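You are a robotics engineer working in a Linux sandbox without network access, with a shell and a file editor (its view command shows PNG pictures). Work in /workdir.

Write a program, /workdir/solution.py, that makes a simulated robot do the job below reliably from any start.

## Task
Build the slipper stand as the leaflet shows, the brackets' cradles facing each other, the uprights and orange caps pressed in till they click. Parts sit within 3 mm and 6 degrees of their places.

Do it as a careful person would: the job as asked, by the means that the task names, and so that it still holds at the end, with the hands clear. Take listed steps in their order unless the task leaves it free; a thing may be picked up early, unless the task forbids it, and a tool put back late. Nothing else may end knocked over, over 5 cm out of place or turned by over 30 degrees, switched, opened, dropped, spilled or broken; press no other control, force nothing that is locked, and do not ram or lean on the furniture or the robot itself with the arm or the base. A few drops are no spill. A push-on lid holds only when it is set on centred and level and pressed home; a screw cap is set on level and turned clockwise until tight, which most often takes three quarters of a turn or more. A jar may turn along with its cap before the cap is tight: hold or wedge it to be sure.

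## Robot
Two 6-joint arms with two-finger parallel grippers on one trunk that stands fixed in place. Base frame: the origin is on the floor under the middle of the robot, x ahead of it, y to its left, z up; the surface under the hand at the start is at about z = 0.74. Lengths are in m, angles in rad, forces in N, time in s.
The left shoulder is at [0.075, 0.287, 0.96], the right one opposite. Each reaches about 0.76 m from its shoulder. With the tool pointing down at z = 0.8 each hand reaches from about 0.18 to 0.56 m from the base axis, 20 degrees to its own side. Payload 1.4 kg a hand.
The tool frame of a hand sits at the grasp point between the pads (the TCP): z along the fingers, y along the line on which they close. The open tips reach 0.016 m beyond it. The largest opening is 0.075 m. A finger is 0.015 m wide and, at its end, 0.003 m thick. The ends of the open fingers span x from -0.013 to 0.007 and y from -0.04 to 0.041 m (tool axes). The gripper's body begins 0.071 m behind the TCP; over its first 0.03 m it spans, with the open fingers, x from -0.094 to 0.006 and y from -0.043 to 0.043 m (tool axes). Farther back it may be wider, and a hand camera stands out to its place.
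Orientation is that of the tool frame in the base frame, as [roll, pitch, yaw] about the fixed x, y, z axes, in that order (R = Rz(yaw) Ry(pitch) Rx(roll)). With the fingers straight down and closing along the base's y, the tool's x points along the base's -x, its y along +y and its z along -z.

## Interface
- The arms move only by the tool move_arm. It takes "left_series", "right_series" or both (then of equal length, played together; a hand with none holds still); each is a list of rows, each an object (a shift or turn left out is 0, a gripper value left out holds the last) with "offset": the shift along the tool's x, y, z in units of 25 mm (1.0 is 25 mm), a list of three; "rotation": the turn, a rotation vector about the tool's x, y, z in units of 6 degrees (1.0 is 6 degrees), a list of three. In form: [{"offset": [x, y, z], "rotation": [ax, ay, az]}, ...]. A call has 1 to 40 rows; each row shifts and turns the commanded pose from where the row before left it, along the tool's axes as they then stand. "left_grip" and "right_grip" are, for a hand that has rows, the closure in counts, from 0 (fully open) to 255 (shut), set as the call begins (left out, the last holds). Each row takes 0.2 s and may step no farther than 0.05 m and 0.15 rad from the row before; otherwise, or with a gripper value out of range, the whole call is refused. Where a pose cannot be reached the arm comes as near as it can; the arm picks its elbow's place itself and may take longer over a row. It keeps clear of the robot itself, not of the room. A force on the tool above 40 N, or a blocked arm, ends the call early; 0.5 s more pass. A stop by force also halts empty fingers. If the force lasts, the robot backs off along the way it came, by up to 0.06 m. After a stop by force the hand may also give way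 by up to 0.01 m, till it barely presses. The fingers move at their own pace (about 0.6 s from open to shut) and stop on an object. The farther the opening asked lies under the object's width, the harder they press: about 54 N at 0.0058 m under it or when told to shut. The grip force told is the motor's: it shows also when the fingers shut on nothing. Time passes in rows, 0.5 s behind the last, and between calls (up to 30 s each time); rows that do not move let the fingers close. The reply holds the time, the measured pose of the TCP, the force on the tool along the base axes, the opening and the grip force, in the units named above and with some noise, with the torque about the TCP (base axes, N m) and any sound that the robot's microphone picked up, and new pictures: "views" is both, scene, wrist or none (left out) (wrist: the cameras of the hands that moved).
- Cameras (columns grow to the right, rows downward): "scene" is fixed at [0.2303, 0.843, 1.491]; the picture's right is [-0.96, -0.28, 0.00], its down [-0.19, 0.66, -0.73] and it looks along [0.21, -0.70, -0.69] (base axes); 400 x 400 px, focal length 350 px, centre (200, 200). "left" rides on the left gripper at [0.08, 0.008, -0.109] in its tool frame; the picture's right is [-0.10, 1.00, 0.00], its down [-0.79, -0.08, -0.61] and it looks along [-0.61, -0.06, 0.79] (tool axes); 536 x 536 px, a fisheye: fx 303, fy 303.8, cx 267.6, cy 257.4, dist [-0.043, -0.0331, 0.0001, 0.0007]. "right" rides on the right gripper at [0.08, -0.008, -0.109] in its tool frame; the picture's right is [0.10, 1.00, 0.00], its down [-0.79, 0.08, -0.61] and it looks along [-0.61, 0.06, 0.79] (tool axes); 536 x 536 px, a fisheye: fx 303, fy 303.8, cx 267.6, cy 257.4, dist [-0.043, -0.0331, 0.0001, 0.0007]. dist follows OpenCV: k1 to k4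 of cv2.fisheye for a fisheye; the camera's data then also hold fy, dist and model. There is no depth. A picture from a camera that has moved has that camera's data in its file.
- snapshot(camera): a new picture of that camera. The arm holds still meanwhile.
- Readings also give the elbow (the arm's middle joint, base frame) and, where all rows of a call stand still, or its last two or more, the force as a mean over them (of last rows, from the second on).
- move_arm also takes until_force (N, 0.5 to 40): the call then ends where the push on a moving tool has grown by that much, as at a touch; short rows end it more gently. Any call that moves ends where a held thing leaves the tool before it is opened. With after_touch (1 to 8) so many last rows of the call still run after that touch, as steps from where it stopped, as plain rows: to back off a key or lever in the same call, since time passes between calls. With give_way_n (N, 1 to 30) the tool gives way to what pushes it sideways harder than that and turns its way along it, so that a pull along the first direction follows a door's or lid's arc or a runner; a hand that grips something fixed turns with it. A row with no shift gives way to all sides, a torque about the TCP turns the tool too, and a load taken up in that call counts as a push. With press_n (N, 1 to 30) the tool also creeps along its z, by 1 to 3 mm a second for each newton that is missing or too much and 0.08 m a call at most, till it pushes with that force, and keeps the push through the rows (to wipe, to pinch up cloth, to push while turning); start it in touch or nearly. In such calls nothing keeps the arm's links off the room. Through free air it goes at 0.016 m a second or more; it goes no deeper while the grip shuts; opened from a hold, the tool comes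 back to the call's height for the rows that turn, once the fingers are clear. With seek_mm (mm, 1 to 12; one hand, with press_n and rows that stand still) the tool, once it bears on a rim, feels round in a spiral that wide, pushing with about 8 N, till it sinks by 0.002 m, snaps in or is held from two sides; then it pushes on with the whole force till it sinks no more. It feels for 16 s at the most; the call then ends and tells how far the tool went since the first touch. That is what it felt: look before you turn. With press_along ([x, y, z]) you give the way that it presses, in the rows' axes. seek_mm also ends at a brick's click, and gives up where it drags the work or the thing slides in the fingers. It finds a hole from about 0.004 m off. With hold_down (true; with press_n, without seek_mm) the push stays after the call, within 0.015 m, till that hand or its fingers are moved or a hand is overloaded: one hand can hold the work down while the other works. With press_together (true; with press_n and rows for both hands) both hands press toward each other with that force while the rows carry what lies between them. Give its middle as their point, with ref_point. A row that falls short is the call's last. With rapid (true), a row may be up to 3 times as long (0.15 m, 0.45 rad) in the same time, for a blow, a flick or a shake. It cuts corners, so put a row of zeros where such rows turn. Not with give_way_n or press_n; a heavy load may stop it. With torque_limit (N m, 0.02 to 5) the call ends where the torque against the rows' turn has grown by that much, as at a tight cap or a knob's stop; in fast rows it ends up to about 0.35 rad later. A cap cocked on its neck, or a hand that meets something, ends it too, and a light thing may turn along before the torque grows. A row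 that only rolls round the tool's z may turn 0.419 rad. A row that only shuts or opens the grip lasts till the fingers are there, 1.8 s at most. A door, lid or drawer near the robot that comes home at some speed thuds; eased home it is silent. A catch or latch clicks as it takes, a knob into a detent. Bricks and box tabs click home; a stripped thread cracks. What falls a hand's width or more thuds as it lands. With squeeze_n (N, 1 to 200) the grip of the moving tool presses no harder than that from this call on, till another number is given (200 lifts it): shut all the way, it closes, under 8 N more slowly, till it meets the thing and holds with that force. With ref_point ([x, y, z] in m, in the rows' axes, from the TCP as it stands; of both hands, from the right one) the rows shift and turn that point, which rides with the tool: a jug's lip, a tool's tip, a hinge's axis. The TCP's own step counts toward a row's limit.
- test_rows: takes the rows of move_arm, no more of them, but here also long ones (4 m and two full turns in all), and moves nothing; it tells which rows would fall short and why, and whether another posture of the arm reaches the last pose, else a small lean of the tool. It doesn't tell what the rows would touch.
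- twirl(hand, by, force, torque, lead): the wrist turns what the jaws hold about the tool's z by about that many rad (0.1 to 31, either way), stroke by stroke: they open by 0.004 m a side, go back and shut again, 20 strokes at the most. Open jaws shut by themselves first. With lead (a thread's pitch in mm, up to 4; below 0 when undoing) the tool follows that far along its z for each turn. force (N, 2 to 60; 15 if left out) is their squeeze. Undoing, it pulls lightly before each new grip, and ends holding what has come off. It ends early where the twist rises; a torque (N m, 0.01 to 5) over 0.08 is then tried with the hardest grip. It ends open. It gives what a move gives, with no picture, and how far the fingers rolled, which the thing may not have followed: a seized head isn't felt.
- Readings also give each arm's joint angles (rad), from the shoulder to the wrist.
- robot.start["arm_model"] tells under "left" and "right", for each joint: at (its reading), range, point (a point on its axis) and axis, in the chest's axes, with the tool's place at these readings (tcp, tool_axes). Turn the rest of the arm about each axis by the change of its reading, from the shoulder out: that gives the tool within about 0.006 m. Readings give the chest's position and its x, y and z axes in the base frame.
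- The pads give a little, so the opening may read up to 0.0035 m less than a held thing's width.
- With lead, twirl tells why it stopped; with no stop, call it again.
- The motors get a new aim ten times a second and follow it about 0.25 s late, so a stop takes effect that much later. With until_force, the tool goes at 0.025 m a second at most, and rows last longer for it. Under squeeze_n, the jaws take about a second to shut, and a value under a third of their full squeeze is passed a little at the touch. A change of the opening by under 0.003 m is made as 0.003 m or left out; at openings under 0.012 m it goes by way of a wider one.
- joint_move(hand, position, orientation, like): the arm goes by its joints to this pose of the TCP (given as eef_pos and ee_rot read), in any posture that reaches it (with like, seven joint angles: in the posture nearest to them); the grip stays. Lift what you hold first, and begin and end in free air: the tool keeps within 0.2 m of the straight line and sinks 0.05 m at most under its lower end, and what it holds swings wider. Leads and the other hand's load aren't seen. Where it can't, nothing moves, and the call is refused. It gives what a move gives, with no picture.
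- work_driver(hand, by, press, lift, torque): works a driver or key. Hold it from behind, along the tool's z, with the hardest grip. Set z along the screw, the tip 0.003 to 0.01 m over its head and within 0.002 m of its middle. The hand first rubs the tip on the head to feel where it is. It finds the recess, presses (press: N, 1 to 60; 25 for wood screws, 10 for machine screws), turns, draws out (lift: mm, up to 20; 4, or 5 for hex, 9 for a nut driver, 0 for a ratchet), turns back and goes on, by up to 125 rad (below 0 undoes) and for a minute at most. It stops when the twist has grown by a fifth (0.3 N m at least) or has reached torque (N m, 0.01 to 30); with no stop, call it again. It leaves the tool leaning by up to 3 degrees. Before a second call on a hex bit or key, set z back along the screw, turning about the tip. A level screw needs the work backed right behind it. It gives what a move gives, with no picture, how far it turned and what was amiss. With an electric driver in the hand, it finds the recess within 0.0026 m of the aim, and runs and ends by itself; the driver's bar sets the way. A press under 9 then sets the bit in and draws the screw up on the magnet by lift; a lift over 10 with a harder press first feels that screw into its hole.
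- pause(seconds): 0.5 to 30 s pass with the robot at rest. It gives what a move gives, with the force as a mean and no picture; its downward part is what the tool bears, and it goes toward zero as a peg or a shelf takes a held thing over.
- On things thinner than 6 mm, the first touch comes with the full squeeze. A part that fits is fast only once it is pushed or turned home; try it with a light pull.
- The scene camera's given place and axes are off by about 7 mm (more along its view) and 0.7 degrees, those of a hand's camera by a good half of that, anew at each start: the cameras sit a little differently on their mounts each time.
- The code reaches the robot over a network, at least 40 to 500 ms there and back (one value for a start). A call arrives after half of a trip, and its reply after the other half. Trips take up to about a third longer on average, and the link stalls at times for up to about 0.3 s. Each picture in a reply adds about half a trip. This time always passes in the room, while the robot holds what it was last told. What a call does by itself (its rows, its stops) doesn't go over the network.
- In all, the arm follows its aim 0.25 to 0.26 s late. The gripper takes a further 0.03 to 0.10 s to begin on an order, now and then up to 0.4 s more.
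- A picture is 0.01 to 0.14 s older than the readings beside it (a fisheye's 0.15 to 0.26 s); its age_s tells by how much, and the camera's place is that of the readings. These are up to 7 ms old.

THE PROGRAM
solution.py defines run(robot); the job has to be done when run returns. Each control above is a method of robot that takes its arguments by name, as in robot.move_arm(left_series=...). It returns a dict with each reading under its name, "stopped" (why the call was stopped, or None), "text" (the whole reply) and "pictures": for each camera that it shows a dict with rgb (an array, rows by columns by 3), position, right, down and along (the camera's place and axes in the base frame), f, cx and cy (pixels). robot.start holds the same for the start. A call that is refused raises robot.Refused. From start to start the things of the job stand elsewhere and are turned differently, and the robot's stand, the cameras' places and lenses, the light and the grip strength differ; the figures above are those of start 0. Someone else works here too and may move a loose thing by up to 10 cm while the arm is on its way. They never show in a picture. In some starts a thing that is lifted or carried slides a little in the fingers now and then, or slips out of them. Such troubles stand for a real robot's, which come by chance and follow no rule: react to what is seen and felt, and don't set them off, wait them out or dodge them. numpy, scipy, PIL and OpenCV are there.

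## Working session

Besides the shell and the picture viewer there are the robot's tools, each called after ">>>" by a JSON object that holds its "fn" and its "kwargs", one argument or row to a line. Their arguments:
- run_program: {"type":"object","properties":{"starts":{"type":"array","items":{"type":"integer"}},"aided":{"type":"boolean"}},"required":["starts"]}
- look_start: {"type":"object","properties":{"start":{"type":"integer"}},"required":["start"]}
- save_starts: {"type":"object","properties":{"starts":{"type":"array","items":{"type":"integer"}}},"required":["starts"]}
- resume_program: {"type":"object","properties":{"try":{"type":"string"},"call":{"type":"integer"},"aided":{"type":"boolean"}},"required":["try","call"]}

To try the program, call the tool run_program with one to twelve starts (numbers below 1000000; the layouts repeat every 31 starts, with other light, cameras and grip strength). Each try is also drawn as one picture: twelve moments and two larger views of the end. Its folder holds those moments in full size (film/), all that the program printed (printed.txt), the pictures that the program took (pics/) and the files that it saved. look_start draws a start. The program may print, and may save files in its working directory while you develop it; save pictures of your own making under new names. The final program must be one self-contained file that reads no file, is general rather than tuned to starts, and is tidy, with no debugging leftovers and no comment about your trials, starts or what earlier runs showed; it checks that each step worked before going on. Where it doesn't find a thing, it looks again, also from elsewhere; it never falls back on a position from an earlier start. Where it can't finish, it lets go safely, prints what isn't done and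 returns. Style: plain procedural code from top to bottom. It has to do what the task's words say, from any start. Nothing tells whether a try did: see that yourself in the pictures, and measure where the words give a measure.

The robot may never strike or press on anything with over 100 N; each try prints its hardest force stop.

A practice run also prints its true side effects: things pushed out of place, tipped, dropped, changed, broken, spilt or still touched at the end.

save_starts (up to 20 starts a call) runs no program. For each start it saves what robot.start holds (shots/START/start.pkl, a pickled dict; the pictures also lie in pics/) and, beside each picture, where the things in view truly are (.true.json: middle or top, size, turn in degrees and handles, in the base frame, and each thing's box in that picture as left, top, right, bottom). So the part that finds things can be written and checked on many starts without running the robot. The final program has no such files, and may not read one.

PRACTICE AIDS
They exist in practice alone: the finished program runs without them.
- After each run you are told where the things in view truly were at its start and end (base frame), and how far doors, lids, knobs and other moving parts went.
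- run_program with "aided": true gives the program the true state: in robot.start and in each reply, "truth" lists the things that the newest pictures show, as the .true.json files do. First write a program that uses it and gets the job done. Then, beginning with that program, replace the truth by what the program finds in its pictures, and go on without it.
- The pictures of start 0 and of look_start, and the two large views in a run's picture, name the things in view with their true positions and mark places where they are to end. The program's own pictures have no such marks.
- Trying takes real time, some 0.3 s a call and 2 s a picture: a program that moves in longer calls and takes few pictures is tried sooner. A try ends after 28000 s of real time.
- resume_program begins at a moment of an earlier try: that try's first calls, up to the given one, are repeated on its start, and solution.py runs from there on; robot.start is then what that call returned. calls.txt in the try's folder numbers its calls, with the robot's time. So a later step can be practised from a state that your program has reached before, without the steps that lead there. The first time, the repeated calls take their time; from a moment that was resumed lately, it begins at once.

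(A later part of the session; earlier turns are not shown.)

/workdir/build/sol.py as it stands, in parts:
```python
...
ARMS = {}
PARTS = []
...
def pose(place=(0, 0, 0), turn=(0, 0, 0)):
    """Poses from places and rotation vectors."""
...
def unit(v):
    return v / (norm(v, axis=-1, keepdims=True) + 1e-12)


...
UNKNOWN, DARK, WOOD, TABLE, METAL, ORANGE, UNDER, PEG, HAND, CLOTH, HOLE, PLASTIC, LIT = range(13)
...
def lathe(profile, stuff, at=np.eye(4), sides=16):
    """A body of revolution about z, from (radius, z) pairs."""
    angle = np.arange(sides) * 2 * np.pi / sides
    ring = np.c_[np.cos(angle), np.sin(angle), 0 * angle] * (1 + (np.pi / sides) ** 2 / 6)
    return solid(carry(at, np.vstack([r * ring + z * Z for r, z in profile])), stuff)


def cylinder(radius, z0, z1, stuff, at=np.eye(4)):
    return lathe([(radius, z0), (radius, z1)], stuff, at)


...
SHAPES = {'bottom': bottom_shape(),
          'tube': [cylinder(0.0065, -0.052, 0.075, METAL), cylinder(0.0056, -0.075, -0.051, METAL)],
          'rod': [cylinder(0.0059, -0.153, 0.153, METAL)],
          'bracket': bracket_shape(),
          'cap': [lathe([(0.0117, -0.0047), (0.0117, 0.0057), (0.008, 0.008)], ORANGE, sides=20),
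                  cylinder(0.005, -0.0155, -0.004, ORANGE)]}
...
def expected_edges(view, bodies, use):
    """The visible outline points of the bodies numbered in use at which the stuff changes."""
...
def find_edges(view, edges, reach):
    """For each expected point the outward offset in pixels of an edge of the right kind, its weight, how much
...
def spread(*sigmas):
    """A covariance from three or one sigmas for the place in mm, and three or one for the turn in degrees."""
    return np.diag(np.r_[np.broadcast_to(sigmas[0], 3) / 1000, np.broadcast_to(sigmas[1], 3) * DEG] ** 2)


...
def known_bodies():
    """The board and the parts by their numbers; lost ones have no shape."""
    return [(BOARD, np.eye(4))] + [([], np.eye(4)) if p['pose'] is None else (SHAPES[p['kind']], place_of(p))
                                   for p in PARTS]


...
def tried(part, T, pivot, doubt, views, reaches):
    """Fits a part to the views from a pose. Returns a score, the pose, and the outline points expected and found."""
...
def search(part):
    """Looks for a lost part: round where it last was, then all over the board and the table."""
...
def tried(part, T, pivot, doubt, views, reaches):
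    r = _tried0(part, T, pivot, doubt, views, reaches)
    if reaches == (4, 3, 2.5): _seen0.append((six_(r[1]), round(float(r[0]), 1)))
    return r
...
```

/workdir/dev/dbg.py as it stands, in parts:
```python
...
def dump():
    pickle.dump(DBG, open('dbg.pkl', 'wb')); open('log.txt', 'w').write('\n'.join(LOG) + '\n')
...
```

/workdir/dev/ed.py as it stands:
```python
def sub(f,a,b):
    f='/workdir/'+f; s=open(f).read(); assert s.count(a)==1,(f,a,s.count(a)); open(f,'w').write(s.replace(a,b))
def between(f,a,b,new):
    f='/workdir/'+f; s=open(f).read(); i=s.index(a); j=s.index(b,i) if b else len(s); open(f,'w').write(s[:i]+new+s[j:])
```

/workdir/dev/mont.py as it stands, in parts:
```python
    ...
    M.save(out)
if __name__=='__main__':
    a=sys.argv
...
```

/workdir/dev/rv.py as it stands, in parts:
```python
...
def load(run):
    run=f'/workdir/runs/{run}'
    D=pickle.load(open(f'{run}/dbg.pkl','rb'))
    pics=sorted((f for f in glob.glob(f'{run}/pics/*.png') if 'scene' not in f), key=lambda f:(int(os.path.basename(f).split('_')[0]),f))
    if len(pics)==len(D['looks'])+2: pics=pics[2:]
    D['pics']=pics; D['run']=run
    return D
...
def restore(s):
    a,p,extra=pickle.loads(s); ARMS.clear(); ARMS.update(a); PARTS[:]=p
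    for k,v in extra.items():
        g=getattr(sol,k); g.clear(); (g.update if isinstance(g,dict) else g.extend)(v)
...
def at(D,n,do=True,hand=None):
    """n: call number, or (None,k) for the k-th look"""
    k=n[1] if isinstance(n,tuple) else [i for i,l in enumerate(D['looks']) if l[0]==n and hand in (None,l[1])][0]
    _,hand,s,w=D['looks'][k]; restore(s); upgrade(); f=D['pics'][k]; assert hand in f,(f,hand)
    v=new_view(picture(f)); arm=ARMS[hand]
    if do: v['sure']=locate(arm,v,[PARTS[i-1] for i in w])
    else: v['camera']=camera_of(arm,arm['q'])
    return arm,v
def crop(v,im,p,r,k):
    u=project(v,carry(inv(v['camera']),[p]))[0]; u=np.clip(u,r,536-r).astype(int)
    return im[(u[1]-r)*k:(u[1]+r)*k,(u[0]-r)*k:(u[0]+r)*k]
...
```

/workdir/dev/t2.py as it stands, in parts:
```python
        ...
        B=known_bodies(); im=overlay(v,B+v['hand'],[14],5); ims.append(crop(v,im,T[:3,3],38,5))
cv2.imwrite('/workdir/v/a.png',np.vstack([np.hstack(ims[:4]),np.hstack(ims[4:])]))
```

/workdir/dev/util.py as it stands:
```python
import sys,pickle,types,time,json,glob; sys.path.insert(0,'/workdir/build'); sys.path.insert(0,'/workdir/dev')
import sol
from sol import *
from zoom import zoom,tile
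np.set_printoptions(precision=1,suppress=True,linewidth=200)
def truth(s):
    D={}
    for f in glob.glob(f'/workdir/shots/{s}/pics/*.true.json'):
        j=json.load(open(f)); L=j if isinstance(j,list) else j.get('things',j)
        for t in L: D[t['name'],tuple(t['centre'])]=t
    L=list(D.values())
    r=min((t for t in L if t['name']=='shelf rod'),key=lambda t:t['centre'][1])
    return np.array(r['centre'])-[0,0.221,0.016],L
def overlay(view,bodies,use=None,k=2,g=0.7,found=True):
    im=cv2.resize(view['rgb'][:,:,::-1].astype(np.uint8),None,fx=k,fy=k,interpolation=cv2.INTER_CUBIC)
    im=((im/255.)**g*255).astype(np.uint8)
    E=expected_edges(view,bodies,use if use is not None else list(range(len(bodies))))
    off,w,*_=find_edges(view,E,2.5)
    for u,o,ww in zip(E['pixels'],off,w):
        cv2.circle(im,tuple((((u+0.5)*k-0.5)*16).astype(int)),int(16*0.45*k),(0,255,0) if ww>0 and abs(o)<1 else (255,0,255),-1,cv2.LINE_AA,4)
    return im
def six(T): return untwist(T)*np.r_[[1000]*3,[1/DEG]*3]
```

>>> {"fn": "run_program", "kwargs": {
  "starts": [1,8,13,28],
  "aided": true
}}

```text
start 1: the program ran to its end; ended at 1475 s after 393 calls; force stops 0; side effects: none; picture: runs/024_start1/film.png
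truly, at the start (base frame, m): side bracket middle [0.455, -0.155, 0.772], turned -90.0 degrees; side bracket middle [0.455, -0.214, 0.772], turned 90.0 degrees; shelf rod middle [0.42, 0.281, 0.768], turned 0.0 degrees; shelf rod middle [0.42, 0.336, 0.768], turned 0.0 degrees; shelf rod middle [0.42, 0.391, 0.768], turned 0.0 degrees; shelf rod middle [0.42, 0.446, 0.768], turned 0.0 degrees; upright tube middle [0.455, -0.285, 0.827], turned -90.0 degrees; upright tube middle [0.455, -0.345, 0.827], turned -90.0 degrees; upright tube middle [0.535, -0.285, 0.827], turned -90.0 degrees; upright tube middle [0.535, -0.345, 0.827], turned -90.0 degrees; corner cap middle [0.317, -0.186, 0.764], turned 38.0 degrees; corner cap middle [0.404, -0.314, 0.764], turned -165.0 degrees; corner cap middle [0.332, -0.363, 0.764], turned 177.0 degrees; corner cap middle [0.316, -0.293, 0.764], turned 69.0 degrees; slipper stand bottom middle [0.45, 0.06, 0.775], turned -90.0 degrees; slipper stand board middle [0.42, 0.06, 0.755], turned -90.0 degrees
truly, at the end (base frame, m): side bracket middle [0.455, -0.155, 0.772], turned -90.0 degrees; side bracket middle [0.455, -0.214, 0.772], turned 90.0 degrees; shelf rod middle [0.42, 0.281, 0.768], turned 0.0 degrees; shelf rod middle [0.42, 0.336, 0.768], turned 0.0 degrees; shelf rod middle [0.42, 0.391, 0.768], turned 0.0 degrees; shelf rod middle [0.42, 0.446, 0.768], turned 0.0 degrees; upright tube middle [0.455, -0.285, 0.827], turned -90.0 degrees; upright tube middle [0.455, -0.345, 0.827], turned -90.0 degrees; upright tube middle [0.535, -0.285, 0.827], turned -90.0 degrees; upright tube middle [0.535, -0.345, 0.827], turned -90.0 degrees; corner cap middle [0.372, 0.193, 0.792], turned -3.0 degrees; corner cap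 middle [0.375, 0.009, 0.803], turned 99.0 degrees; corner cap middle [0.304, -0.119, 0.764], turned 20.0 degrees; corner cap middle [0.375, -0.346, 0.763], turned -171.0 degrees

start 8: the program ran to its end; ended at 970 s after 321 calls; force stops 0; side effects: none; picture: runs/024_start8/film.png
truly, at the start (base frame, m): side bracket middle [0.405, -0.105, 0.772], turned -90.0 degrees; side bracket middle [0.405, -0.164, 0.772], turned 90.0 degrees; shelf rod middle [0.37, 0.331, 0.768], turned 0.0 degrees; shelf rod middle [0.37, 0.386, 0.768], turned 0.0 degrees; shelf rod middle [0.37, 0.441, 0.768], turned 0.0 degrees; shelf rod middle [0.37, 0.496, 0.768], turned 0.0 degrees; upright tube middle [0.405, -0.235, 0.827], turned -90.0 degrees; upright tube middle [0.405, -0.295, 0.827], turned -90.0 degrees; upright tube middle [0.485, -0.235, 0.827], turned -90.0 degrees; upright tube middle [0.485, -0.295, 0.827], turned -90.0 degrees; corner cap middle [0.31, -0.224, 0.764], turned -127.0 degrees; corner cap middle [0.357, -0.223, 0.764], turned -47.0 degrees; corner cap middle [0.326, -0.309, 0.764], turned 1.0 degrees; corner cap middle [0.26, -0.264, 0.764], turned -15.0 degrees; slipper stand bottom middle [0.4, 0.11, 0.775], turned -90.0 degrees; slipper stand board middle [0.37, 0.11, 0.755], turned -90.0 degrees
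truly, at the end (base frame, m): side bracket middle [0.405, -0.105, 0.772], turned -90.0 degrees; side bracket middle [0.405, -0.164, 0.772], turned 90.0 degrees; shelf rod middle [0.37, 0.331, 0.768], turned 0.0 degrees; shelf rod middle [0.37, 0.386, 0.768], turned 0.0 degrees; shelf rod middle [0.37, 0.441, 0.768], turned 0.0 degrees; shelf rod middle [0.37, 0.496, 0.768], turned 0.0 degrees; upright tube middle [0.405, -0.235, 0.827], turned -90.0 degrees; upright tube middle [0.405, -0.295, 0.827], turned -90.0 degrees; upright tube middle [0.485, -0.235, 0.827], turned -90.0 degrees; upright tube middle [0.485, -0.295, 0.827], turned -90.0 degrees; corner cap middle [0.312, -0.222, 0.764], turned -2.0 degrees; corner cap middle [0.357, -0.223, 0.764], turned -47.0 degrees; corner cap middle [0.339, -0.298, 0.764], turned 128.0 degrees; corner cap middle [0.363, -0.259, 0.763], turned -165.0 degrees; slipper stand bottom middle [0.4, 0.11, 0.775], turned -90.0 degrees; slipper stand board middle [0.37, 0.11, 0.755], turned -90.0 degrees

start 13: the program ran to its end; ended at 1069 s after 420 calls; force stops 0; side effects: none; picture: runs/024_start13/film.png
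truly, at the start (base frame, m): side bracket middle [0.555, -0.206, 0.772], turned -90.0 degrees; side bracket middle [0.555, -0.264, 0.772], turned 90.0 degrees; shelf rod middle [0.52, 0.231, 0.768], turned 0.0 degrees; shelf rod middle [0.52, 0.286, 0.768], turned 0.0 degrees; shelf rod middle [0.52, 0.341, 0.768], turned 0.0 degrees; shelf rod middle [0.52, 0.396, 0.768], turned 0.0 degrees; upright tube middle [0.555, -0.335, 0.827], turned -90.0 degrees; upright tube middle [0.555, -0.395, 0.827], turned -90.0 degrees; upright tube middle [0.635, -0.335, 0.827], turned -90.0 degrees; upright tube middle [0.635, -0.395, 0.827], turned -90.0 degrees; corner cap middle [0.415, -0.234, 0.764], turned 64.0 degrees; corner cap middle [0.473, -0.358, 0.764], turned 134.0 degrees; corner cap middle [0.413, -0.429, 0.764], turned 165.0 degrees; corner cap middle [0.458, -0.415, 0.764], turned 116.0 degrees
truly, at the end (base frame, m): side bracket middle [0.555, -0.206, 0.772], turned -90.0 degrees; side bracket middle [0.555, -0.264, 0.772], turned 90.0 degrees; shelf rod middle [0.52, 0.231, 0.768], turned 0.0 degrees; shelf rod middle [0.52, 0.286, 0.768], turned 0.0 degrees; shelf rod middle [0.52, 0.341, 0.768], turned 0.0 degrees; shelf rod middle [0.52, 0.396, 0.768], turned 0.0 degrees; upright tube middle [0.555, -0.335, 0.827], turned -90.0 degrees; upright tube middle [0.555, -0.395, 0.827], turned -90.0 degrees; upright tube middle [0.635, -0.335, 0.827], turned -90.0 degrees; upright tube middle [0.635, -0.395, 0.827], turned -90.0 degrees; corner cap middle [0.436, -0.349, 0.764], turned -124.0 degrees; corner cap middle [0.5, -0.38, 0.764], turned -129.0 degrees; corner cap middle [0.398, -0.177, 0.764], turned 171.0 degrees; corner cap middle [0.425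, -0.297, 0.763], turned -33.0 degrees

start 28: the program ran to its end; ended at 829 s after 318 calls; force stops 0; side effects: none; picture: runs/024_start28/film.png
truly, at the start (base frame, m): side bracket middle [0.555, -0.206, 0.772], turned -90.0 degrees; side bracket middle [0.555, -0.264, 0.772], turned 90.0 degrees; shelf rod middle [0.52, 0.231, 0.768], turned 0.0 degrees; shelf rod middle [0.52, 0.286, 0.768], turned 0.0 degrees; shelf rod middle [0.52, 0.341, 0.768], turned 0.0 degrees; shelf rod middle [0.52, 0.396, 0.768], turned 0.0 degrees; upright tube middle [0.555, -0.335, 0.827], turned -90.0 degrees; upright tube middle [0.555, -0.395, 0.827], turned -90.0 degrees; upright tube middle [0.635, -0.335, 0.827], turned -90.0 degrees; upright tube middle [0.635, -0.395, 0.827], turned -90.0 degrees; corner cap middle [0.395, -0.215, 0.768], turned -90.0 degrees; corner cap middle [0.467, -0.418, 0.764], turned 23.0 degrees; corner cap middle [0.52, -0.421, 0.764], turned 84.0 degrees; corner cap middle [0.509, -0.307, 0.764], turned -29.0 degrees
truly, at the end (base frame, m): side bracket middle [0.555, -0.206, 0.772], turned -90.0 degrees; side bracket middle [0.555, -0.264, 0.772], turned 90.0 degrees; shelf rod middle [0.52, 0.231, 0.768], turned 0.0 degrees; shelf rod middle [0.52, 0.286, 0.768], turned 0.0 degrees; shelf rod middle [0.52, 0.341, 0.768], turned 0.0 degrees; shelf rod middle [0.52, 0.396, 0.768], turned 0.0 degrees; upright tube middle [0.555, -0.335, 0.827], turned -90.0 degrees; upright tube middle [0.555, -0.395, 0.827], turned -90.0 degrees; upright tube middle [0.635, -0.335, 0.827], turned -90.0 degrees; upright tube middle [0.635, -0.395, 0.827], turned -90.0 degrees; corner cap middle [0.493, -0.407, 0.764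], turned -83.0 degrees; corner cap middle [0.457, -0.37, 0.764], turned 52.0 degrees; corner cap middle [0.411, -0.157, 0.763], turned -75.0 degrees; corner cap middle [0.46, -0.314, 0.764], turned 76.0 degrees
```

```bash
cd /workdir/dev && ls ../runs/024_start1 ../runs/024_start1/pics | head -12 && for s in 1 8 13 28; do echo "== $s"; grep -E "INSPECT|SEARCH|LOST|MOVED|PICK |TOO|Error|heard" ../runs/024_start$s/log.txt | sed -E 's/\[\(\[([-0-9]+), ([-0-9]+), ([-0-9]+), ([-0-9]+), ([-0-9]+), ([-0-9]+), [^]]*\], ([-0-9.]+)\), \(\[[-0-9]+, [-0-9]+, [-0-9]+, [-0-9]+, [-0-9]+, ([-0-9]+), [^]]*\], ([-0-9.]+)\).*\)\]/\1 \2 \3 up\6 s=\7 2nd up\8 s=\9/' | cut -c1-150; done
```

```text
../runs/024_start1:
calls.txt
dbg.pkl
film
film.png
log.txt
pics
printed.txt
solution.py

../runs/024_start1/pics:
000_left.json
== 1
[21 90s] LOST cap12
[21 90s] INSPECT cap12 [([-65, -150, 201, 0, 0, 10, 0, 10, 0], 0)] 
[26 109s] INSPECT cap12 [([-53, -363, 12, -10, 1, 0, -1, -10, 0], 14.5)] 
[36 133s] PICK True w 0.0219
[49 157s] MOVED cap12  fresh
[55 179s] INSPECT cap12 [([-44, -410, 12, 2, -8, 6, 10, 2, 0], 18.5)] 
[59 197s] INSPECT cap12 [([-44, -410, 12, 1, -8, 6, 10, 2, 0], 13.8), ([-44, -409, 12, -8, 0, 6, -1, -10, 0], -2.3)] 
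[64 219s] INSPECT cap12 -45 -409 13 up6 s=18.7 2nd up6 s=2.8 
[69 235s] INSPECT cap12 -44 -410 12 up6 s=11.5 2nd up6 s=4.0 
[73 279s] INSPECT cap13 [([-104, -246, 16, 0, 0, 10, 0, 10, 0], 24.8), ([-102, -246, 14, -8, 0, 6, 0, -10, 0], -2.3)] 
[88 320s] PICK True w 0.0219
[101 339s] TEXT move_arm heard: thud
[103 341s] MOVED cap13  
[107 352s] LOST cap13
[107 352s] INSPECT cap13 [([-65, -150, 201, 0, 0, 10, 0, 10, 0], 0)] 
[138 477s] SEARCH False
[171 604s] SEARCH False
[178 667s] INSPECT cap14 [([-16, -374, 15, 0, 0, 10, 0, 10, 0], 25.2)] 
[193 711s] PICK True w 0.0224
[206 729s] TEXT move_arm heard: thud
[208 731s] MOVED cap14  
[214 759s] LOST cap14
[214 759s] INSPECT cap14 [([-65, -150, 201, 0, 0, 10, 0, 10, 0], 0)] 
[248 909s] SEARCH False
[281 1047s] SEARCH False
[286 1098s] INSPECT cap15 -88 -424 13 up10 s=23.3 2nd up6 s=4.9 
[300 1124s] PICK True w 0.0216
[315 1151s] MOVED cap15  
[321 1176s] LOST cap15
[321 1176s] INSPECT cap15 [([-65, -150, 201, 0, 0, 10, 0, 10, 0], 0)] 
[357 1320s] SEARCH False
[391 1463s] SEARCH False
== 8
[24 124s] INSPECT cap12 [([-13, -333, 15, 0, 0, 10, 0, 10, 0], 22.1), ([-12, -333, 15, -5, 6, 6, -8, -6, 0], -0.9)] 
[32 168s] INSPECT cap12 [([-13, -333, 15, 0, 0, 10, 0, 10, 0], 20.9)] 
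[41 208s] INSPECT cap12 [([-13, -333, 15, 0, 0, 10, 0, 10, 0], 20.0)] 
[45 215s] INSPECT cap12 -13 -333 15 up10 s=28.3 2nd up6 s=16.2 
[54 256s] INSPECT cap12 [([-13, -333, 15, 0, 0, 10, 0, 10, 0], 28.3), ([-13, -333, 15, 4, -7, 6, 8, 5, 0], 8.1)] 
[59 295s] INSPECT cap13 [([-60, -334, 15, 0, 0, 10, 0, 10, 0], 26.3), ([-60, -335, 13, 1, 8, 6, -10, 1, 0], 0.6)] 
[72 314s] PICK True w 0.0218
[86 338s] MOVED cap13  fresh
[91 354s] INSPECT cap13 [([-58, -336, 13, 0, -10, 0, 10, 0, 0], 21.6), ([-58, -335, 14, 0, -8, 6, 10, 0, 0], 11.4)] 
[99 389s] INSPECT cap13 [([-58, -336, 12, 0, 10, 0, -10, 0, 0], 11.6), ([-58, -335, 12, 0, -10, 0, 10, 0, 0], 9.4)] 
[105 410s] INSPECT cap13 [([-58, -335, 12, 0, -10, 0, 10, 0, 0], 25.2), ([-58, -336, 12, 0, 10, 0, -10, 0, 0], 11.8)] 
[112 436s] INSPECT cap13 -58 -336 13 up0 s=18.4 2nd up6 s=8.2 
[119 493s] INSPECT cap14 [([-109, -371, 13, 3, 9, 0, -9, 3, 0], 17.5), ([-109, -371, 13, 4, 9, 0, -9, 4, 0], 16.8)] 
[130 527s] PICK True w 0.0218
[165 602s] MOVED cap14  fresh
[178 623s] PICK True w 0.0212
[193 654s] MOVED cap14  fresh
[198 672s] INSPECT cap14 [([-5, -371, 13, 6, -6, 6, 7, 7, 0], 16.1)] 
[202 680s] INSPECT cap14 [([-5, -371, 13, 6, -6, 6, 7, 7, 0], 23.3), ([-5, -371, 12, 8, -6, 0, 6, 8, 0], -3.8)] 
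[206 689s] INSPECT cap14 [([-5, -371, 13, 6, -6, 6, 7, 7, 0], 21.9)] 
[212 716s] INSPECT cap14 [([-5, -371, 13, 6, -6, 6, 7, 7, 0], 17.4), ([-6, -370, 12, -8, -1, 6, 1, -10, 0], -0.4)] 
[218 767s] INSPECT cap15 [([-44, -420, 15, 0, 0, 10, 0, 10, 0], 25.6), ([-44, -419, 14, 0, -8, 6, 10, 0, 0], 3.6)] 
[232 796s] PICK True w 0.0217
[247 819s] MOVED cap15  fresh
[258 840s] PICK True w 0.0222
[274 865s] MOVED cap15  fresh
[288 890s] PICK True w 0.0218
[302 912s] MOVED cap15  fresh
[307 927s] INSPECT cap15 [([-31, -409, 10, 0, 0, -10, 0, 10, 0], 31.7), ([-31, -408, 12, 0, 8, 6, -10, 0, 0], 4.7)] 
[311 935s] INSPECT cap15 -31 -410 9 up-10 s=33.3 2nd up6 s=11.7 
[315 947s] INSPECT cap15 -31 -409 9 up-10 s=31.0 2nd up6 s=3.6 
[319 963s] INSPECT cap15 -31 -409 10 up-10 s=36.3 2nd up6 s=10.6 
== 13
[24 112s] INSPECT cap12 [([-47, -368, 16, 0, 0, 10, 0, 10, 0], 28.8)] 
[37 135s] PICK True w 0.022
[52 158s] MOVED cap12  fresh
[58 183s] INSPECT cap12 -23 -388 12 up0 s=18.1 2nd up6 s=3.4 
[63 200s] INSPECT cap12 [([-22, -389, 11, -8, 6, 0, -6, -8, 0], 13.7), ([-22, -392, 13, 0, -8, 6, 10, 0, 0], -1.8)] 
[67 209s] INSPECT cap12 [([-23, -388, 12, -8, 6, 0, -6, -8, 0], 10.8)] 
[71 218s] INSPECT cap12 [([-23, -388, 12, -7, 7, 0, -7, -7, 0], 18.5)] 
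[76 265s] INSPECT cap13 [([-105, -244, 16, 0, 0, 10, 0, 10, 0], 28.2)] 
[93 305s] PICK True w 0.0216
[108 324s] MOVED cap13  fresh
[120 360s] PICK True w 0.022
[186 509s] MOVED cap13  fresh
[196 527s] PICK True w 0.0216
[210 547s] MOVED cap13  fresh
[222 565s] PICK True w 0.0216
[236 586s] MOVED cap13  fresh
[240 601s] INSPECT cap13 -84 -360 10 up-10 s=34.4 2nd up6 s=6.3 
[244 618s] INSPECT cap13 [([-84, -360, 10, 0, 0, -10, 0, 10, 0], 25.1)] 
[248 635s] INSPECT cap13 [([-84, -360, 10, 0, 0, -10, 0, 10, 0], 33.4), ([-85, -359, 12, -6, 6, 6, -7, -7, 0], -1.6)] 
[252 652s] INSPECT cap13 [([-84, -360, 10, 0, 0, -10, 0, 10, 0], 28.5), ([-84, -358, 13, 0, 8, 6, -10, 0, 0], 3.8)] 
[257 701s] LOST cap14
[257 701s] INSPECT cap14 [([-65, -150, 201, 0, 0, 10, 0, 10, 0], 0)] 
[261 719s] INSPECT cap14 [([-112, -433, 15, 0, 0, 10, 0, 10, 0], 20.1)] 
[274 744s] PICK True w 0.022
[290 769s] MOVED cap14  fresh
[305 806s] PICK True w 0.0216
[319 824s] MOVED cap14  fresh
[330 839s] PICK True w 0.0216
[344 858s] MOVED cap14  fresh
[352 886s] INSPECT cap14 [([-123, -187, 9, 0, 0, -10, 0, 10, 0], 29.4)] 
[357 904s] INSPECT cap14 [([-123, -187, 10, 0, 0, -10, 0, 10, 0], 34.8)] 
[362 920s] INSPECT cap14 [([-122, -187, 9, 0, 0, -10, 0, 10, 0], 25.6), ([-123, -186, 12, -6, 6, 6, -7, -7, 0], -2.5)] 
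[367 936s] INSPECT cap14 [([-122, -187, 10, 0, 0, -10, 0, 10, 0], 28.5)] 
[371 945s] SEARCH True
[375 969s] INSPECT cap15 [([-99, -410, 13, 6, -8, 0, 8, 6, 0], 16.4), ([-98, -411, 12, -6, 8, 0, -8, -6, 0], 0.1)] 
[387 988s] PICK True w 0.022
[400 1006s] MOVED cap15  fresh
[404 1016s] INSPECT cap15 [([-94, -306, 13, 5, 6, 6, -8, 7, 0], 7.8)] 
[408 1029s] INSPECT cap15 [([-94, -305, 13, 5, 6, 6, -8, 6, 0], 13.5)] 
[414 1048s] INSPECT cap15 [([-94, -305, 13, 5, 6, 6, -8, 6, 0], 15.0)] 
[418 1058s] INSPECT cap15 [([-94, -306, 13, 5, 6, 6, -8, 6, 0], 12.9)] 
== 28
[20 93s] INSPECT cap12 [([-11, -317, 15, 0, 0, 10, 0, 10, 0], 20.3), ([-11, -316, 13, 0, -8, 6, 10, 0, 0], 5.9)] 
[33 127s] PICK True w 0.0218
[47 151s] MOVED cap12  fresh
[57 177s] PICK True w 0.0223
[70 195s] MOVED cap12  fresh
[83 213s] PICK True w 0.0216
[97 238s] MOVED cap12  fresh
[101 250s] INSPECT cap12 [([-60, -324, 10, 0, 0, -10, 0, 10, 0], 37.5), ([-60, -325, 12, -1, -8, 6, 10, -1, 0], 4.8)] 
[105 262s] INSPECT cap12 -60 -325 10 up-10 s=28.6 2nd up6 s=6.8 
[111 283s] INSPECT cap12 -60 -325 10 up-10 s=30.1 2nd up6 s=6.6 
[116 295s] INSPECT cap12 -60 -325 10 up-10 s=26.0 2nd up6 s=8.2 
[121 344s] INSPECT cap13 -53 -429 14 up10 s=21.8 2nd up6 s=4.3 
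[134 373s] PICK True w 0.0214
[149 398s] MOVED cap13  fresh
[162 417s] PICK True w 0.0216
[175 442s] MOVED cap13  fresh
[180 461s] INSPECT cap13 -64 -380 10 up-10 s=24.2 2nd up6 s=6.1 
[184 476s] INSPECT cap13 -63 -380 10 up-10 s=29.3 2nd up6 s=3.0 
[188 493s] INSPECT cap13 -64 -380 10 up-10 s=29.8 2nd up6 s=5.9 
[192 500s] INSPECT cap13 -63 -380 10 up-10 s=22.7 2nd up6 s=8.0 
[196 528s] INSPECT cap14 0 -431 15 up10 s=16.2 2nd up6 s=7.8 
[207 544s] PICK True w 0.0218
[221 573s] MOVED cap14  fresh
[225 584s] INSPECT cap14 -110 -169 13 up6 s=22.8 2nd up6 s=22.3 
[229 593s] LOST cap14
[229 593s] INSPECT cap14 [([-64, -149, 201, 0, 0, 10, 0, 10, 0], 0)] 
[233 605s] SEARCH True
[237 616s] INSPECT cap14 -111 -169 13 up6 s=17.0 2nd up6 s=13.6 
[241 626s] INSPECT cap14 -110 -169 12 up6 s=12.6 2nd up0 s=8.8 
[245 670s] INSPECT cap15 [([-126, -225, 20, 0, 0, 10, 0, 10, 0], 19.5)] 
[256 695s] PICK True w 0.0218
[271 718s] MOVED cap15  fresh
[283 735s] PICK True w 0.0231
[296 755s] MOVED cap15  fresh
[301 776s] INSPECT cap15 -23 -417 12 up0 s=28.6 2nd up0 s=13.0 
[306 790s] INSPECT cap15 -23 -417 12 up0 s=23.8 2nd up0 s=7.3 
[311 805s] INSPECT cap15 -24 -417 13 up0 s=21.7 2nd up6 s=3.2 
[316 820s] INSPECT cap15 -23 -418 11 up0 s=22.0 2nd up6 s=8.1 
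```

```bash
cd /workdir/dev && cat > capset.py <<'E'
# collects the cap INSPECTs of runs into /tmp/capset.pkl (located views, state, pose before, truth)
from rv import *
import re
out=[]
for run in sorted(sum((glob.glob(f'/workdir/runs/{a}_start*') for a in sys.argv[1:]),[])):
    name=os.path.basename(run); D=load(name)
    L=open(run+'/log.txt').read().split('\n'); looks=[]
    for l in L:
        m=re.match(r'\[(\d+) \d+s\] (.*)',l)
        if not m: continue
        n,t=int(m[1]),m[2]
        if t.startswith(('PLAN','INSPECT','SEARCH','MOVED','PRESS_HOME','SHOVE')) and not t.startswith('INSPECT cap'): looks=[]
        if t.startswith('look') and 'True' in t: looks.append(n)
        if t.startswith('INSPECT cap'):
            num=int(re.match(r'INSPECT cap(\d+)',t)[1]); tr=re.search(r'@\[(.*?)\] y(\S+) t(\S+)',t)
            best=re.search(r'\(\[(.*?)\], (\S+?)\)',t); b=[int(x) for x in best[1].split(',')]
            if looks:
                views=[at(D,k)[1] for k in looks[-2:]]
                out.append(dict(run=name,num=num,looks=looks[-2:],truth=tr and ([int(x) for x in tr[1].split()],float(tr[2]),float(tr[3])),best=b,score=float(best[2]),views=views,state=pickle.dumps((ARMS,PARTS,{}))))
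            looks=[]
pickle.dump(out,open('/tmp/capset.pkl','wb'))
print(len(out))
for i,o in enumerate(out): print(i,o['run'][4:],o['num'],o['looks'],o['best'][:6],o['score'],o['truth'])
E
python capset.py 024
```

```text
73
0 start1 12 [18, 21] [-65, -150, 201, 0, 0, 10] 0.0 None
1 start1 12 [23, 26] [-53, -363, 12, -10, 1, 0] 14.5 None
2 start1 12 [52, 55] [-44, -410, 12, 2, -8, 6] 18.5 None
3 start1 12 [57, 59] [-44, -410, 12, 1, -8, 6] 13.8 None
4 start1 12 [61, 64] [-45, -409, 13, 2, -8, 6] 18.7 None
5 start1 12 [67, 69] [-44, -410, 12, 1, -8, 6] 11.5 None
6 start1 13 [71, 73] [-104, -246, 16, 0, 0, 10] 24.8 None
7 start1 13 [105, 107] [-65, -150, 201, 0, 0, 10] 0.0 None
8 start1 14 [174, 178] [-16, -374, 15, 0, 0, 10] 25.2 None
9 start1 14 [211, 214] [-65, -150, 201, 0, 0, 10] 0.0 None
10 start1 15 [284, 286] [-88, -424, 13, 0, 0, 10] 23.3 None
11 start1 15 [317, 321] [-65, -150, 201, 0, 0, 10] 0.0 None
12 start13 12 [21, 24] [-47, -368, 16, 0, 0, 10] 28.8 None
13 start13 12 [55, 58] [-23, -388, 12, -7, 7, 0] 18.1 None
14 start13 12 [61, 63] [-22, -389, 11, -8, 6, 0] 13.7 None
15 start13 12 [65, 67] [-23, -388, 12, -8, 6, 0] 10.8 None
16 start13 12 [69, 71] [-23, -388, 12, -7, 7, 0] 18.5 None
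17 start13 13 [74, 76] [-105, -244, 16, 0, 0, 10] 28.2 None
18 start13 13 [238, 240] [-84, -360, 10, 0, 0, -10] 34.4 None
19 start13 13 [242, 244] [-84, -360, 10, 0, 0, -10] 25.1 None
20 start13 13 [246, 248] [-84, -360, 10, 0, 0, -10] 33.4 None
21 start13 13 [250, 252] [-84, -360, 10, 0, 0, -10] 28.5 None
22 start13 14 [254, 257] [-65, -150, 201, 0, 0, 10] 0.0 None
23 start13 14 [259, 261] [-112, -433, 15, 0, 0, 10] 20.1 None
24 start13 14 [350, 352] [-123, -187, 9, 0, 0, -10] 29.4 None
25 start13 14 [355, 357] [-123, -187, 10, 0, 0, -10] 34.8 None
26 start13 14 [359, 362] [-122, -187, 9, 0, 0, -10] 25.6 None
27 start13 14 [365, 367] [-122, -187, 10, 0, 0, -10] 28.5 None
28 start13 15 [373, 375] [-99, -410, 13, 6, -8, 0] 16.4 None
29 start13 15 [402, 404] [-94, -306, 13, 5, 6, 6] 7.8 None
30 start13 15 [406, 408] [-94, -305, 13, 5, 6, 6] 13.5 None
31 start13 15 [410, 414] [-94, -305, 13, 5, 6, 6] 15.0 None
32 start13 15 [416, 418] [-94, -306, 13, 5, 6, 6] 12.9 None
33 start28 12 [18, 20] [-11, -317, 15, 0, 0, 10] 20.3 None
34 start28 12 [99, 101] [-60, -324, 10, 0, 0, -10] 37.5 None
35 start28 12 [103, 105] [-60, -325, 10, 0, 0, -10] 28.6 None
36 start28 12 [108, 111] [-60, -325, 10, 0, 0, -10] 30.1 None
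37 start28 12 [113, 116] [-60, -325, 10, 0, 0, -10] 26.0 None
38 start28 13 [118, 121] [-53, -429, 14, 0, 0, 10] 21.8 None
39 start28 13 [178, 180] [-64, -380, 10, 0, 0, -10] 24.2 None
40 start28 13 [182, 184] [-63, -380, 10, 0, 0, -10] 29.3 None
41 start28 13 [186, 188] [-64, -380, 10, 0, 0, -10] 29.8 None
42 start28 13 [190, 192] [-63, -380, 10, 0, 0, -10] 22.7 None
43 start28 14 [194, 196] [0, -431, 15, 0, 0, 10] 16.2 None
44 start28 14 [223, 225] [-110, -169, 13, -4, -7, 6] 22.8 None
45 start28 14 [227, 229] [-64, -149, 201, 0, 0, 10] 0.0 None
46 start28 14 [235, 237] [-111, -169, 13, -4, -7, 6] 17.0 None
47 start28 14 [239, 241] [-110, -169, 12, -5, -7, 6] 12.6 None
48 start28 15 [243, 245] [-126, -225, 20, 0, 0, 10] 19.5 None
49 start28 15 [299, 301] [-23, -417, 12, 10, 2, 0] 28.6 None
50 start28 15 [303, 306] [-23, -417, 12, 10, 2, 0] 23.8 None
51 start28 15 [309, 311] [-24, -417, 13, 10, 2, 0] 21.7 None
52 start28 15 [313, 316] [-23, -418, 11, 10, 2, 0] 22.0 None
53 start8 12 [20, 24] [-13, -333, 15, 0, 0, 10] 22.1 None
54 start8 12 [28, 32] [-13, -333, 15, 0, 0, 10] 20.9 None
55 start8 12 [37, 41] [-13, -333, 15, 0, 0, 10] 20.0 None
56 start8 12 [43, 45] [-13, -333, 15, 0, 0, 10] 28.3 None
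57 start8 12 [49, 54] [-13, -333, 15, 0, 0, 10] 28.3 None
58 start8 13 [56, 59] [-60, -334, 15, 0, 0, 10] 26.3 None
59 start8 13 [88, 91] [-58, -336, 13, 0, -10, 0] 21.6 None
60 start8 13 [95, 99] [-58, -336, 12, 0, 10, 0] 11.6 None
61 start8 13 [101, 105] [-58, -335, 12, 0, -10, 0] 25.2 None
62 start8 13 [109, 112] [-58, -336, 13, 0, -10, 0] 18.4 None
63 start8 14 [115, 119] [-109, -371, 13, 3, 9, 0] 17.5 None
64 start8 14 [196, 198] [-5, -371, 13, 6, -6, 6] 16.1 None
65 start8 14 [200, 202] [-5, -371, 13, 6, -6, 6] 23.3 None
66 start8 14 [204, 206] [-5, -371, 13, 6, -6, 6] 21.9 None
67 start8 14 [209, 212] [-5, -371, 13, 6, -6, 6] 17.4 None
68 start8 15 [215, 218] [-44, -420, 15, 0, 0, 10] 25.6 None
69 start8 15 [305, 307] [-31, -409, 10, 0, 0, -10] 31.7 None
70 start8 15 [309, 311] [-31, -410, 9, 0, 0, -10] 33.3 None
71 start8 15 [313, 315] [-31, -409, 9, 0, 0, -10] 31.0 None
72 start8 15 [317, 319] [-31, -409, 10, 0, 0, -10] 36.3 None
```

```bash
cd /workdir/dev && cat > capv.py <<'E'
# capv.py i i i : zoomed views of inspections with the fitted outline
from rv import *
S=pickle.load(open('/tmp/capset.pkl','rb'))
def T_of(b):
    z=unit(np.array(b[3:6],float)); y=np.array(b[6:9],float); y=unit(y-z*(y@z)); T=np.eye(4); T[:3]=np.c_[np.cross(y,z),y,z,np.array(b[:3])/1000]; return T
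if __name__=='__main__':
    if os.path.exists('/workdir/v/a.png'): os.remove('/workdir/v/a.png')
    ims=[]
    for i in sys.argv[1:]:
        o=S[int(i)]; restore(o['state']); p=PARTS[o['num']-1]; T=T_of(o['best']) if o['score'] else p['pose']; p['pose']=None
        s,T,c=tried(p,T,pose(T[:3,3]),spread((1,1,1.5),3),o['views'],(4,3,2.5)); p['pose']=T
        for v in o['views']:
            im=crop(v,overlay(v,known_bodies()+v['hand'],[o['num']],5),T[:3,3],38,5).copy(); cv2.putText(im,'%s %.0f'%(i,s),(4,18),0,0.6,(255,0,0),2); ims.append(im)
    while len(ims)%4: ims.append(0*ims[0])
    cv2.imwrite('/workdir/v/a.png',np.vstack([np.hstack(ims[i:i+4]) for i in range(0,len(ims),4)]))
E
python capv.py 60 49 45 29 34 12
```

```text
(no output)
```

View /workdir/v/a.png

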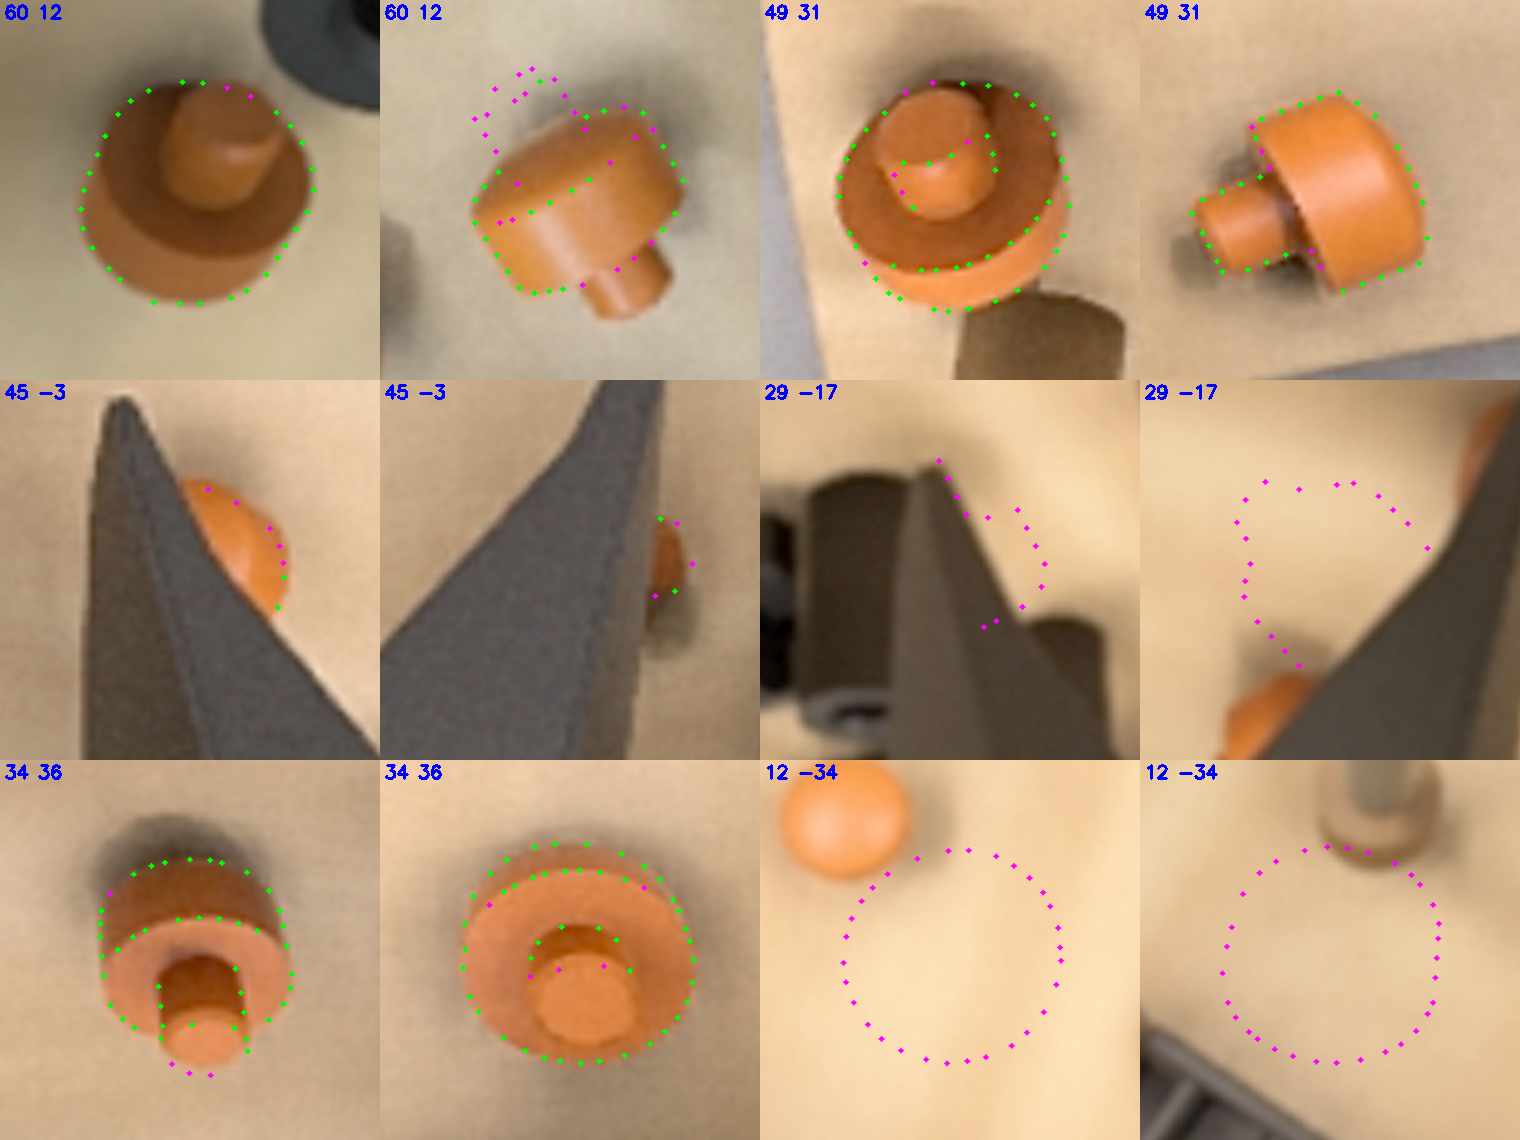

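```bash
cd /workdir/dev && python - <<'E'
from rv import *
for r in ('024_start1','024_start13','024_start8','024_start28'):
    D=load(r); print(r,len(D['pics']),len(D['looks']),len(glob.glob(D['run']+'/pics/*.png')))
    ns=[l[0] for l in D['looks']]; print([n for a,n in zip(ns,ns[1:]) if a==n], [os.path.basename(f) for f in D['pics'][:5]], ns[:5])
E
```

```text
024_start1 144 144 148
[] ['007_left.png', '009_left.png', '012_left.png', '017_right.png', '020_right.png'] [5, 7, 9, 12, 14]
024_start13 147 146 149
[348] ['000_left.png', '000_right.png', '007_left.png', '011_left.png', '013_left.png'] [5, 8, 10, 13, 16]
024_start8 100 100 104
[] ['007_left.png', '010_left.png', '012_left.png', '015_left.png', '020_right.png'] [5, 7, 9, 11, 14]
024_start28 104 104 108
[] ['007_left.png', '009_left.png', '012_left.png', '017_right.png', '019_right.png'] [5, 7, 9, 12, 14]
```

```bash
cd /workdir/dev && python - <<'E'
from ed import sub
sub('dev/rv.py',"""    if len(pics)==len(D['looks'])+2: pics=pics[2:]
    D['pics']=pics;""","""    calls=sorted({l[0] for l in D['looks']})
    if len(pics)==len(calls)+2: pics=pics[2:]
    assert len(pics)==len(calls),(len(pics),len(calls))
    D['pics']=[pics[calls.index(l[0])] for l in D['looks']];""")
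E
python capset.py 024 >/dev/null; cat > capfit.py <<'E'
# fits the cap's profile to the inspections
from capv import *
good=[o for i,o in enumerate(S) if o['score']>10 and i!=60]
def shape(p):
    R,z0,z1,r2,z2,r3,z3,rs,tip=p/1000
    return [lathe([(R,z0),(R,z1),(r2,z2),(r3,z3)],ORANGE,sides=20),cylinder(rs,tip,z0+0.0005,ORANGE)]
def cost(p,show=False):
    SHAPES['cap']=shape(p); tot=[]; rows=[]
    for o in good:
        restore(o['state']); part=PARTS[o['num']-1]; part['pose']=None; T=T_of(o['best']); up=round(o['best'][5]/10)
        s,T,c=tried(part,T,pose(T[:3,3]),spread((2,2,1.5),(0.3,0.3,0.01) if abs(o['best'][5])==10 else (3,3,5)),o['views'],(4,3))
        b=known_bodies(); b[o['num']]=SHAPES['cap'],T; res=[]
        for v in o['views']:
            E=expected_edges(v,b+v['hand'],[o['num']]); off,w,*_=find_edges(v,E,3); res+=list(np.minimum(np.abs(off[w>0.3]),1.5)**2)
        tot.append(np.mean(res)); rows.append((o['best'][5],T[2,3]*1000,np.degrees(np.arccos(T[2,2])),s))
    if show:
        rows=np.array(rows)
        for k in (10,6,0,-10): r=rows[rows[:,0]==k]; print(k,len(r),'z, tilt, score',np.median(r[:,1:],0))
    return np.mean(tot)
p=np.array([11.7,-4.7,5.7,10.0,6.8,8,8.0,5,-15.5]); best=cost(p,True); print(best,flush=True)
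for step in (0.6,0.6,0.3,0.3):
    for k in (8,6,5,4,3,2,0,7):
        for sg in (1,-1):
            q=p.copy(); q[k]+=sg*step; c=cost(q)
            if c<best: p,best=q,c; break
    print(p,round(best,4),flush=True)
cost(p,True)
E
time python capfit.py
```

```text
10 17 z, tilt, score [15.2  0.  22.8]
6 14 z, tilt, score [12.9 53.5 17.9]
0 14 z, tilt, score [12.2 90.5 20.6]
-10 20 z, tilt, score [ 10.1 180.   28.8]
0.3442179249821218
[ 11.7  -4.7   5.1   9.4   6.8   8.    8.    5.  -14.9] 0.2687
[ 11.7  -4.7   5.1   9.4   7.4   8.6   8.    5.  -14.3] 0.248
[ 11.7  -4.7   5.4   9.4   7.4   8.6   8.    5.3 -14.3] 0.2423
[ 11.7  -4.7   5.4   9.1   7.4   8.3   8.    5.3 -14. ] 0.2353
10 17 z, tilt, score [15.3  0.  25.2]
6 14 z, tilt, score [12.9 53.4 21.9]
0 14 z, tilt, score [12.2 91.  23.3]
-10 20 z, tilt, score [ 10.  180.   35.8]
real	1m16.968s
user	1m16.616s
sys	0m0.213s
```

```bash
cd /workdir/dev && sed -i 's/^p=np.array(\[11.7,-4.7,5.7,10.0,6.8,8,8.0,5,-15.5\])/p=np.array([11.7,-4.7,5.2,9.0,7.4,4,8.9,5.3,-14.3])/; s/for step in (0.6,0.6,0.3,0.3)/for step in (0.5,0.3,0.3,0.15)/' capfit.py && time python capfit.py
```

```text
10 17 z, tilt, score [15.4  0.  25. ]
6 14 z, tilt, score [13.  53.3 22.9]
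0 14 z, tilt, score [12.2 90.7 22.7]
-10 20 z, tilt, score [  9.9 180.   34.8]
0.23889069441487107
[ 11.7  -4.7   5.2   9.    7.9   4.5   8.9   5.3 -14.3] 0.2356
[ 11.7  -4.7   5.2   9.    7.9   4.5   8.9   5.3 -14. ] 0.2318
[ 11.7  -4.7   5.2   9.    7.9   4.5   8.9   5.3 -14. ] 0.2318
[ 11.7  -4.7   5.2   9.    7.9   4.7   8.9   5.3 -14.2] 0.2302
10 17 z, tilt, score [15.4  0.  25.3]
6 14 z, tilt, score [12.8 53.6 22. ]
0 14 z, tilt, score [12.3 91.1 21.4]
-10 20 z, tilt, score [  9.9 180.   36.4]
real	1m22.476s
user	1m22.109s
sys	0m0.303s
```

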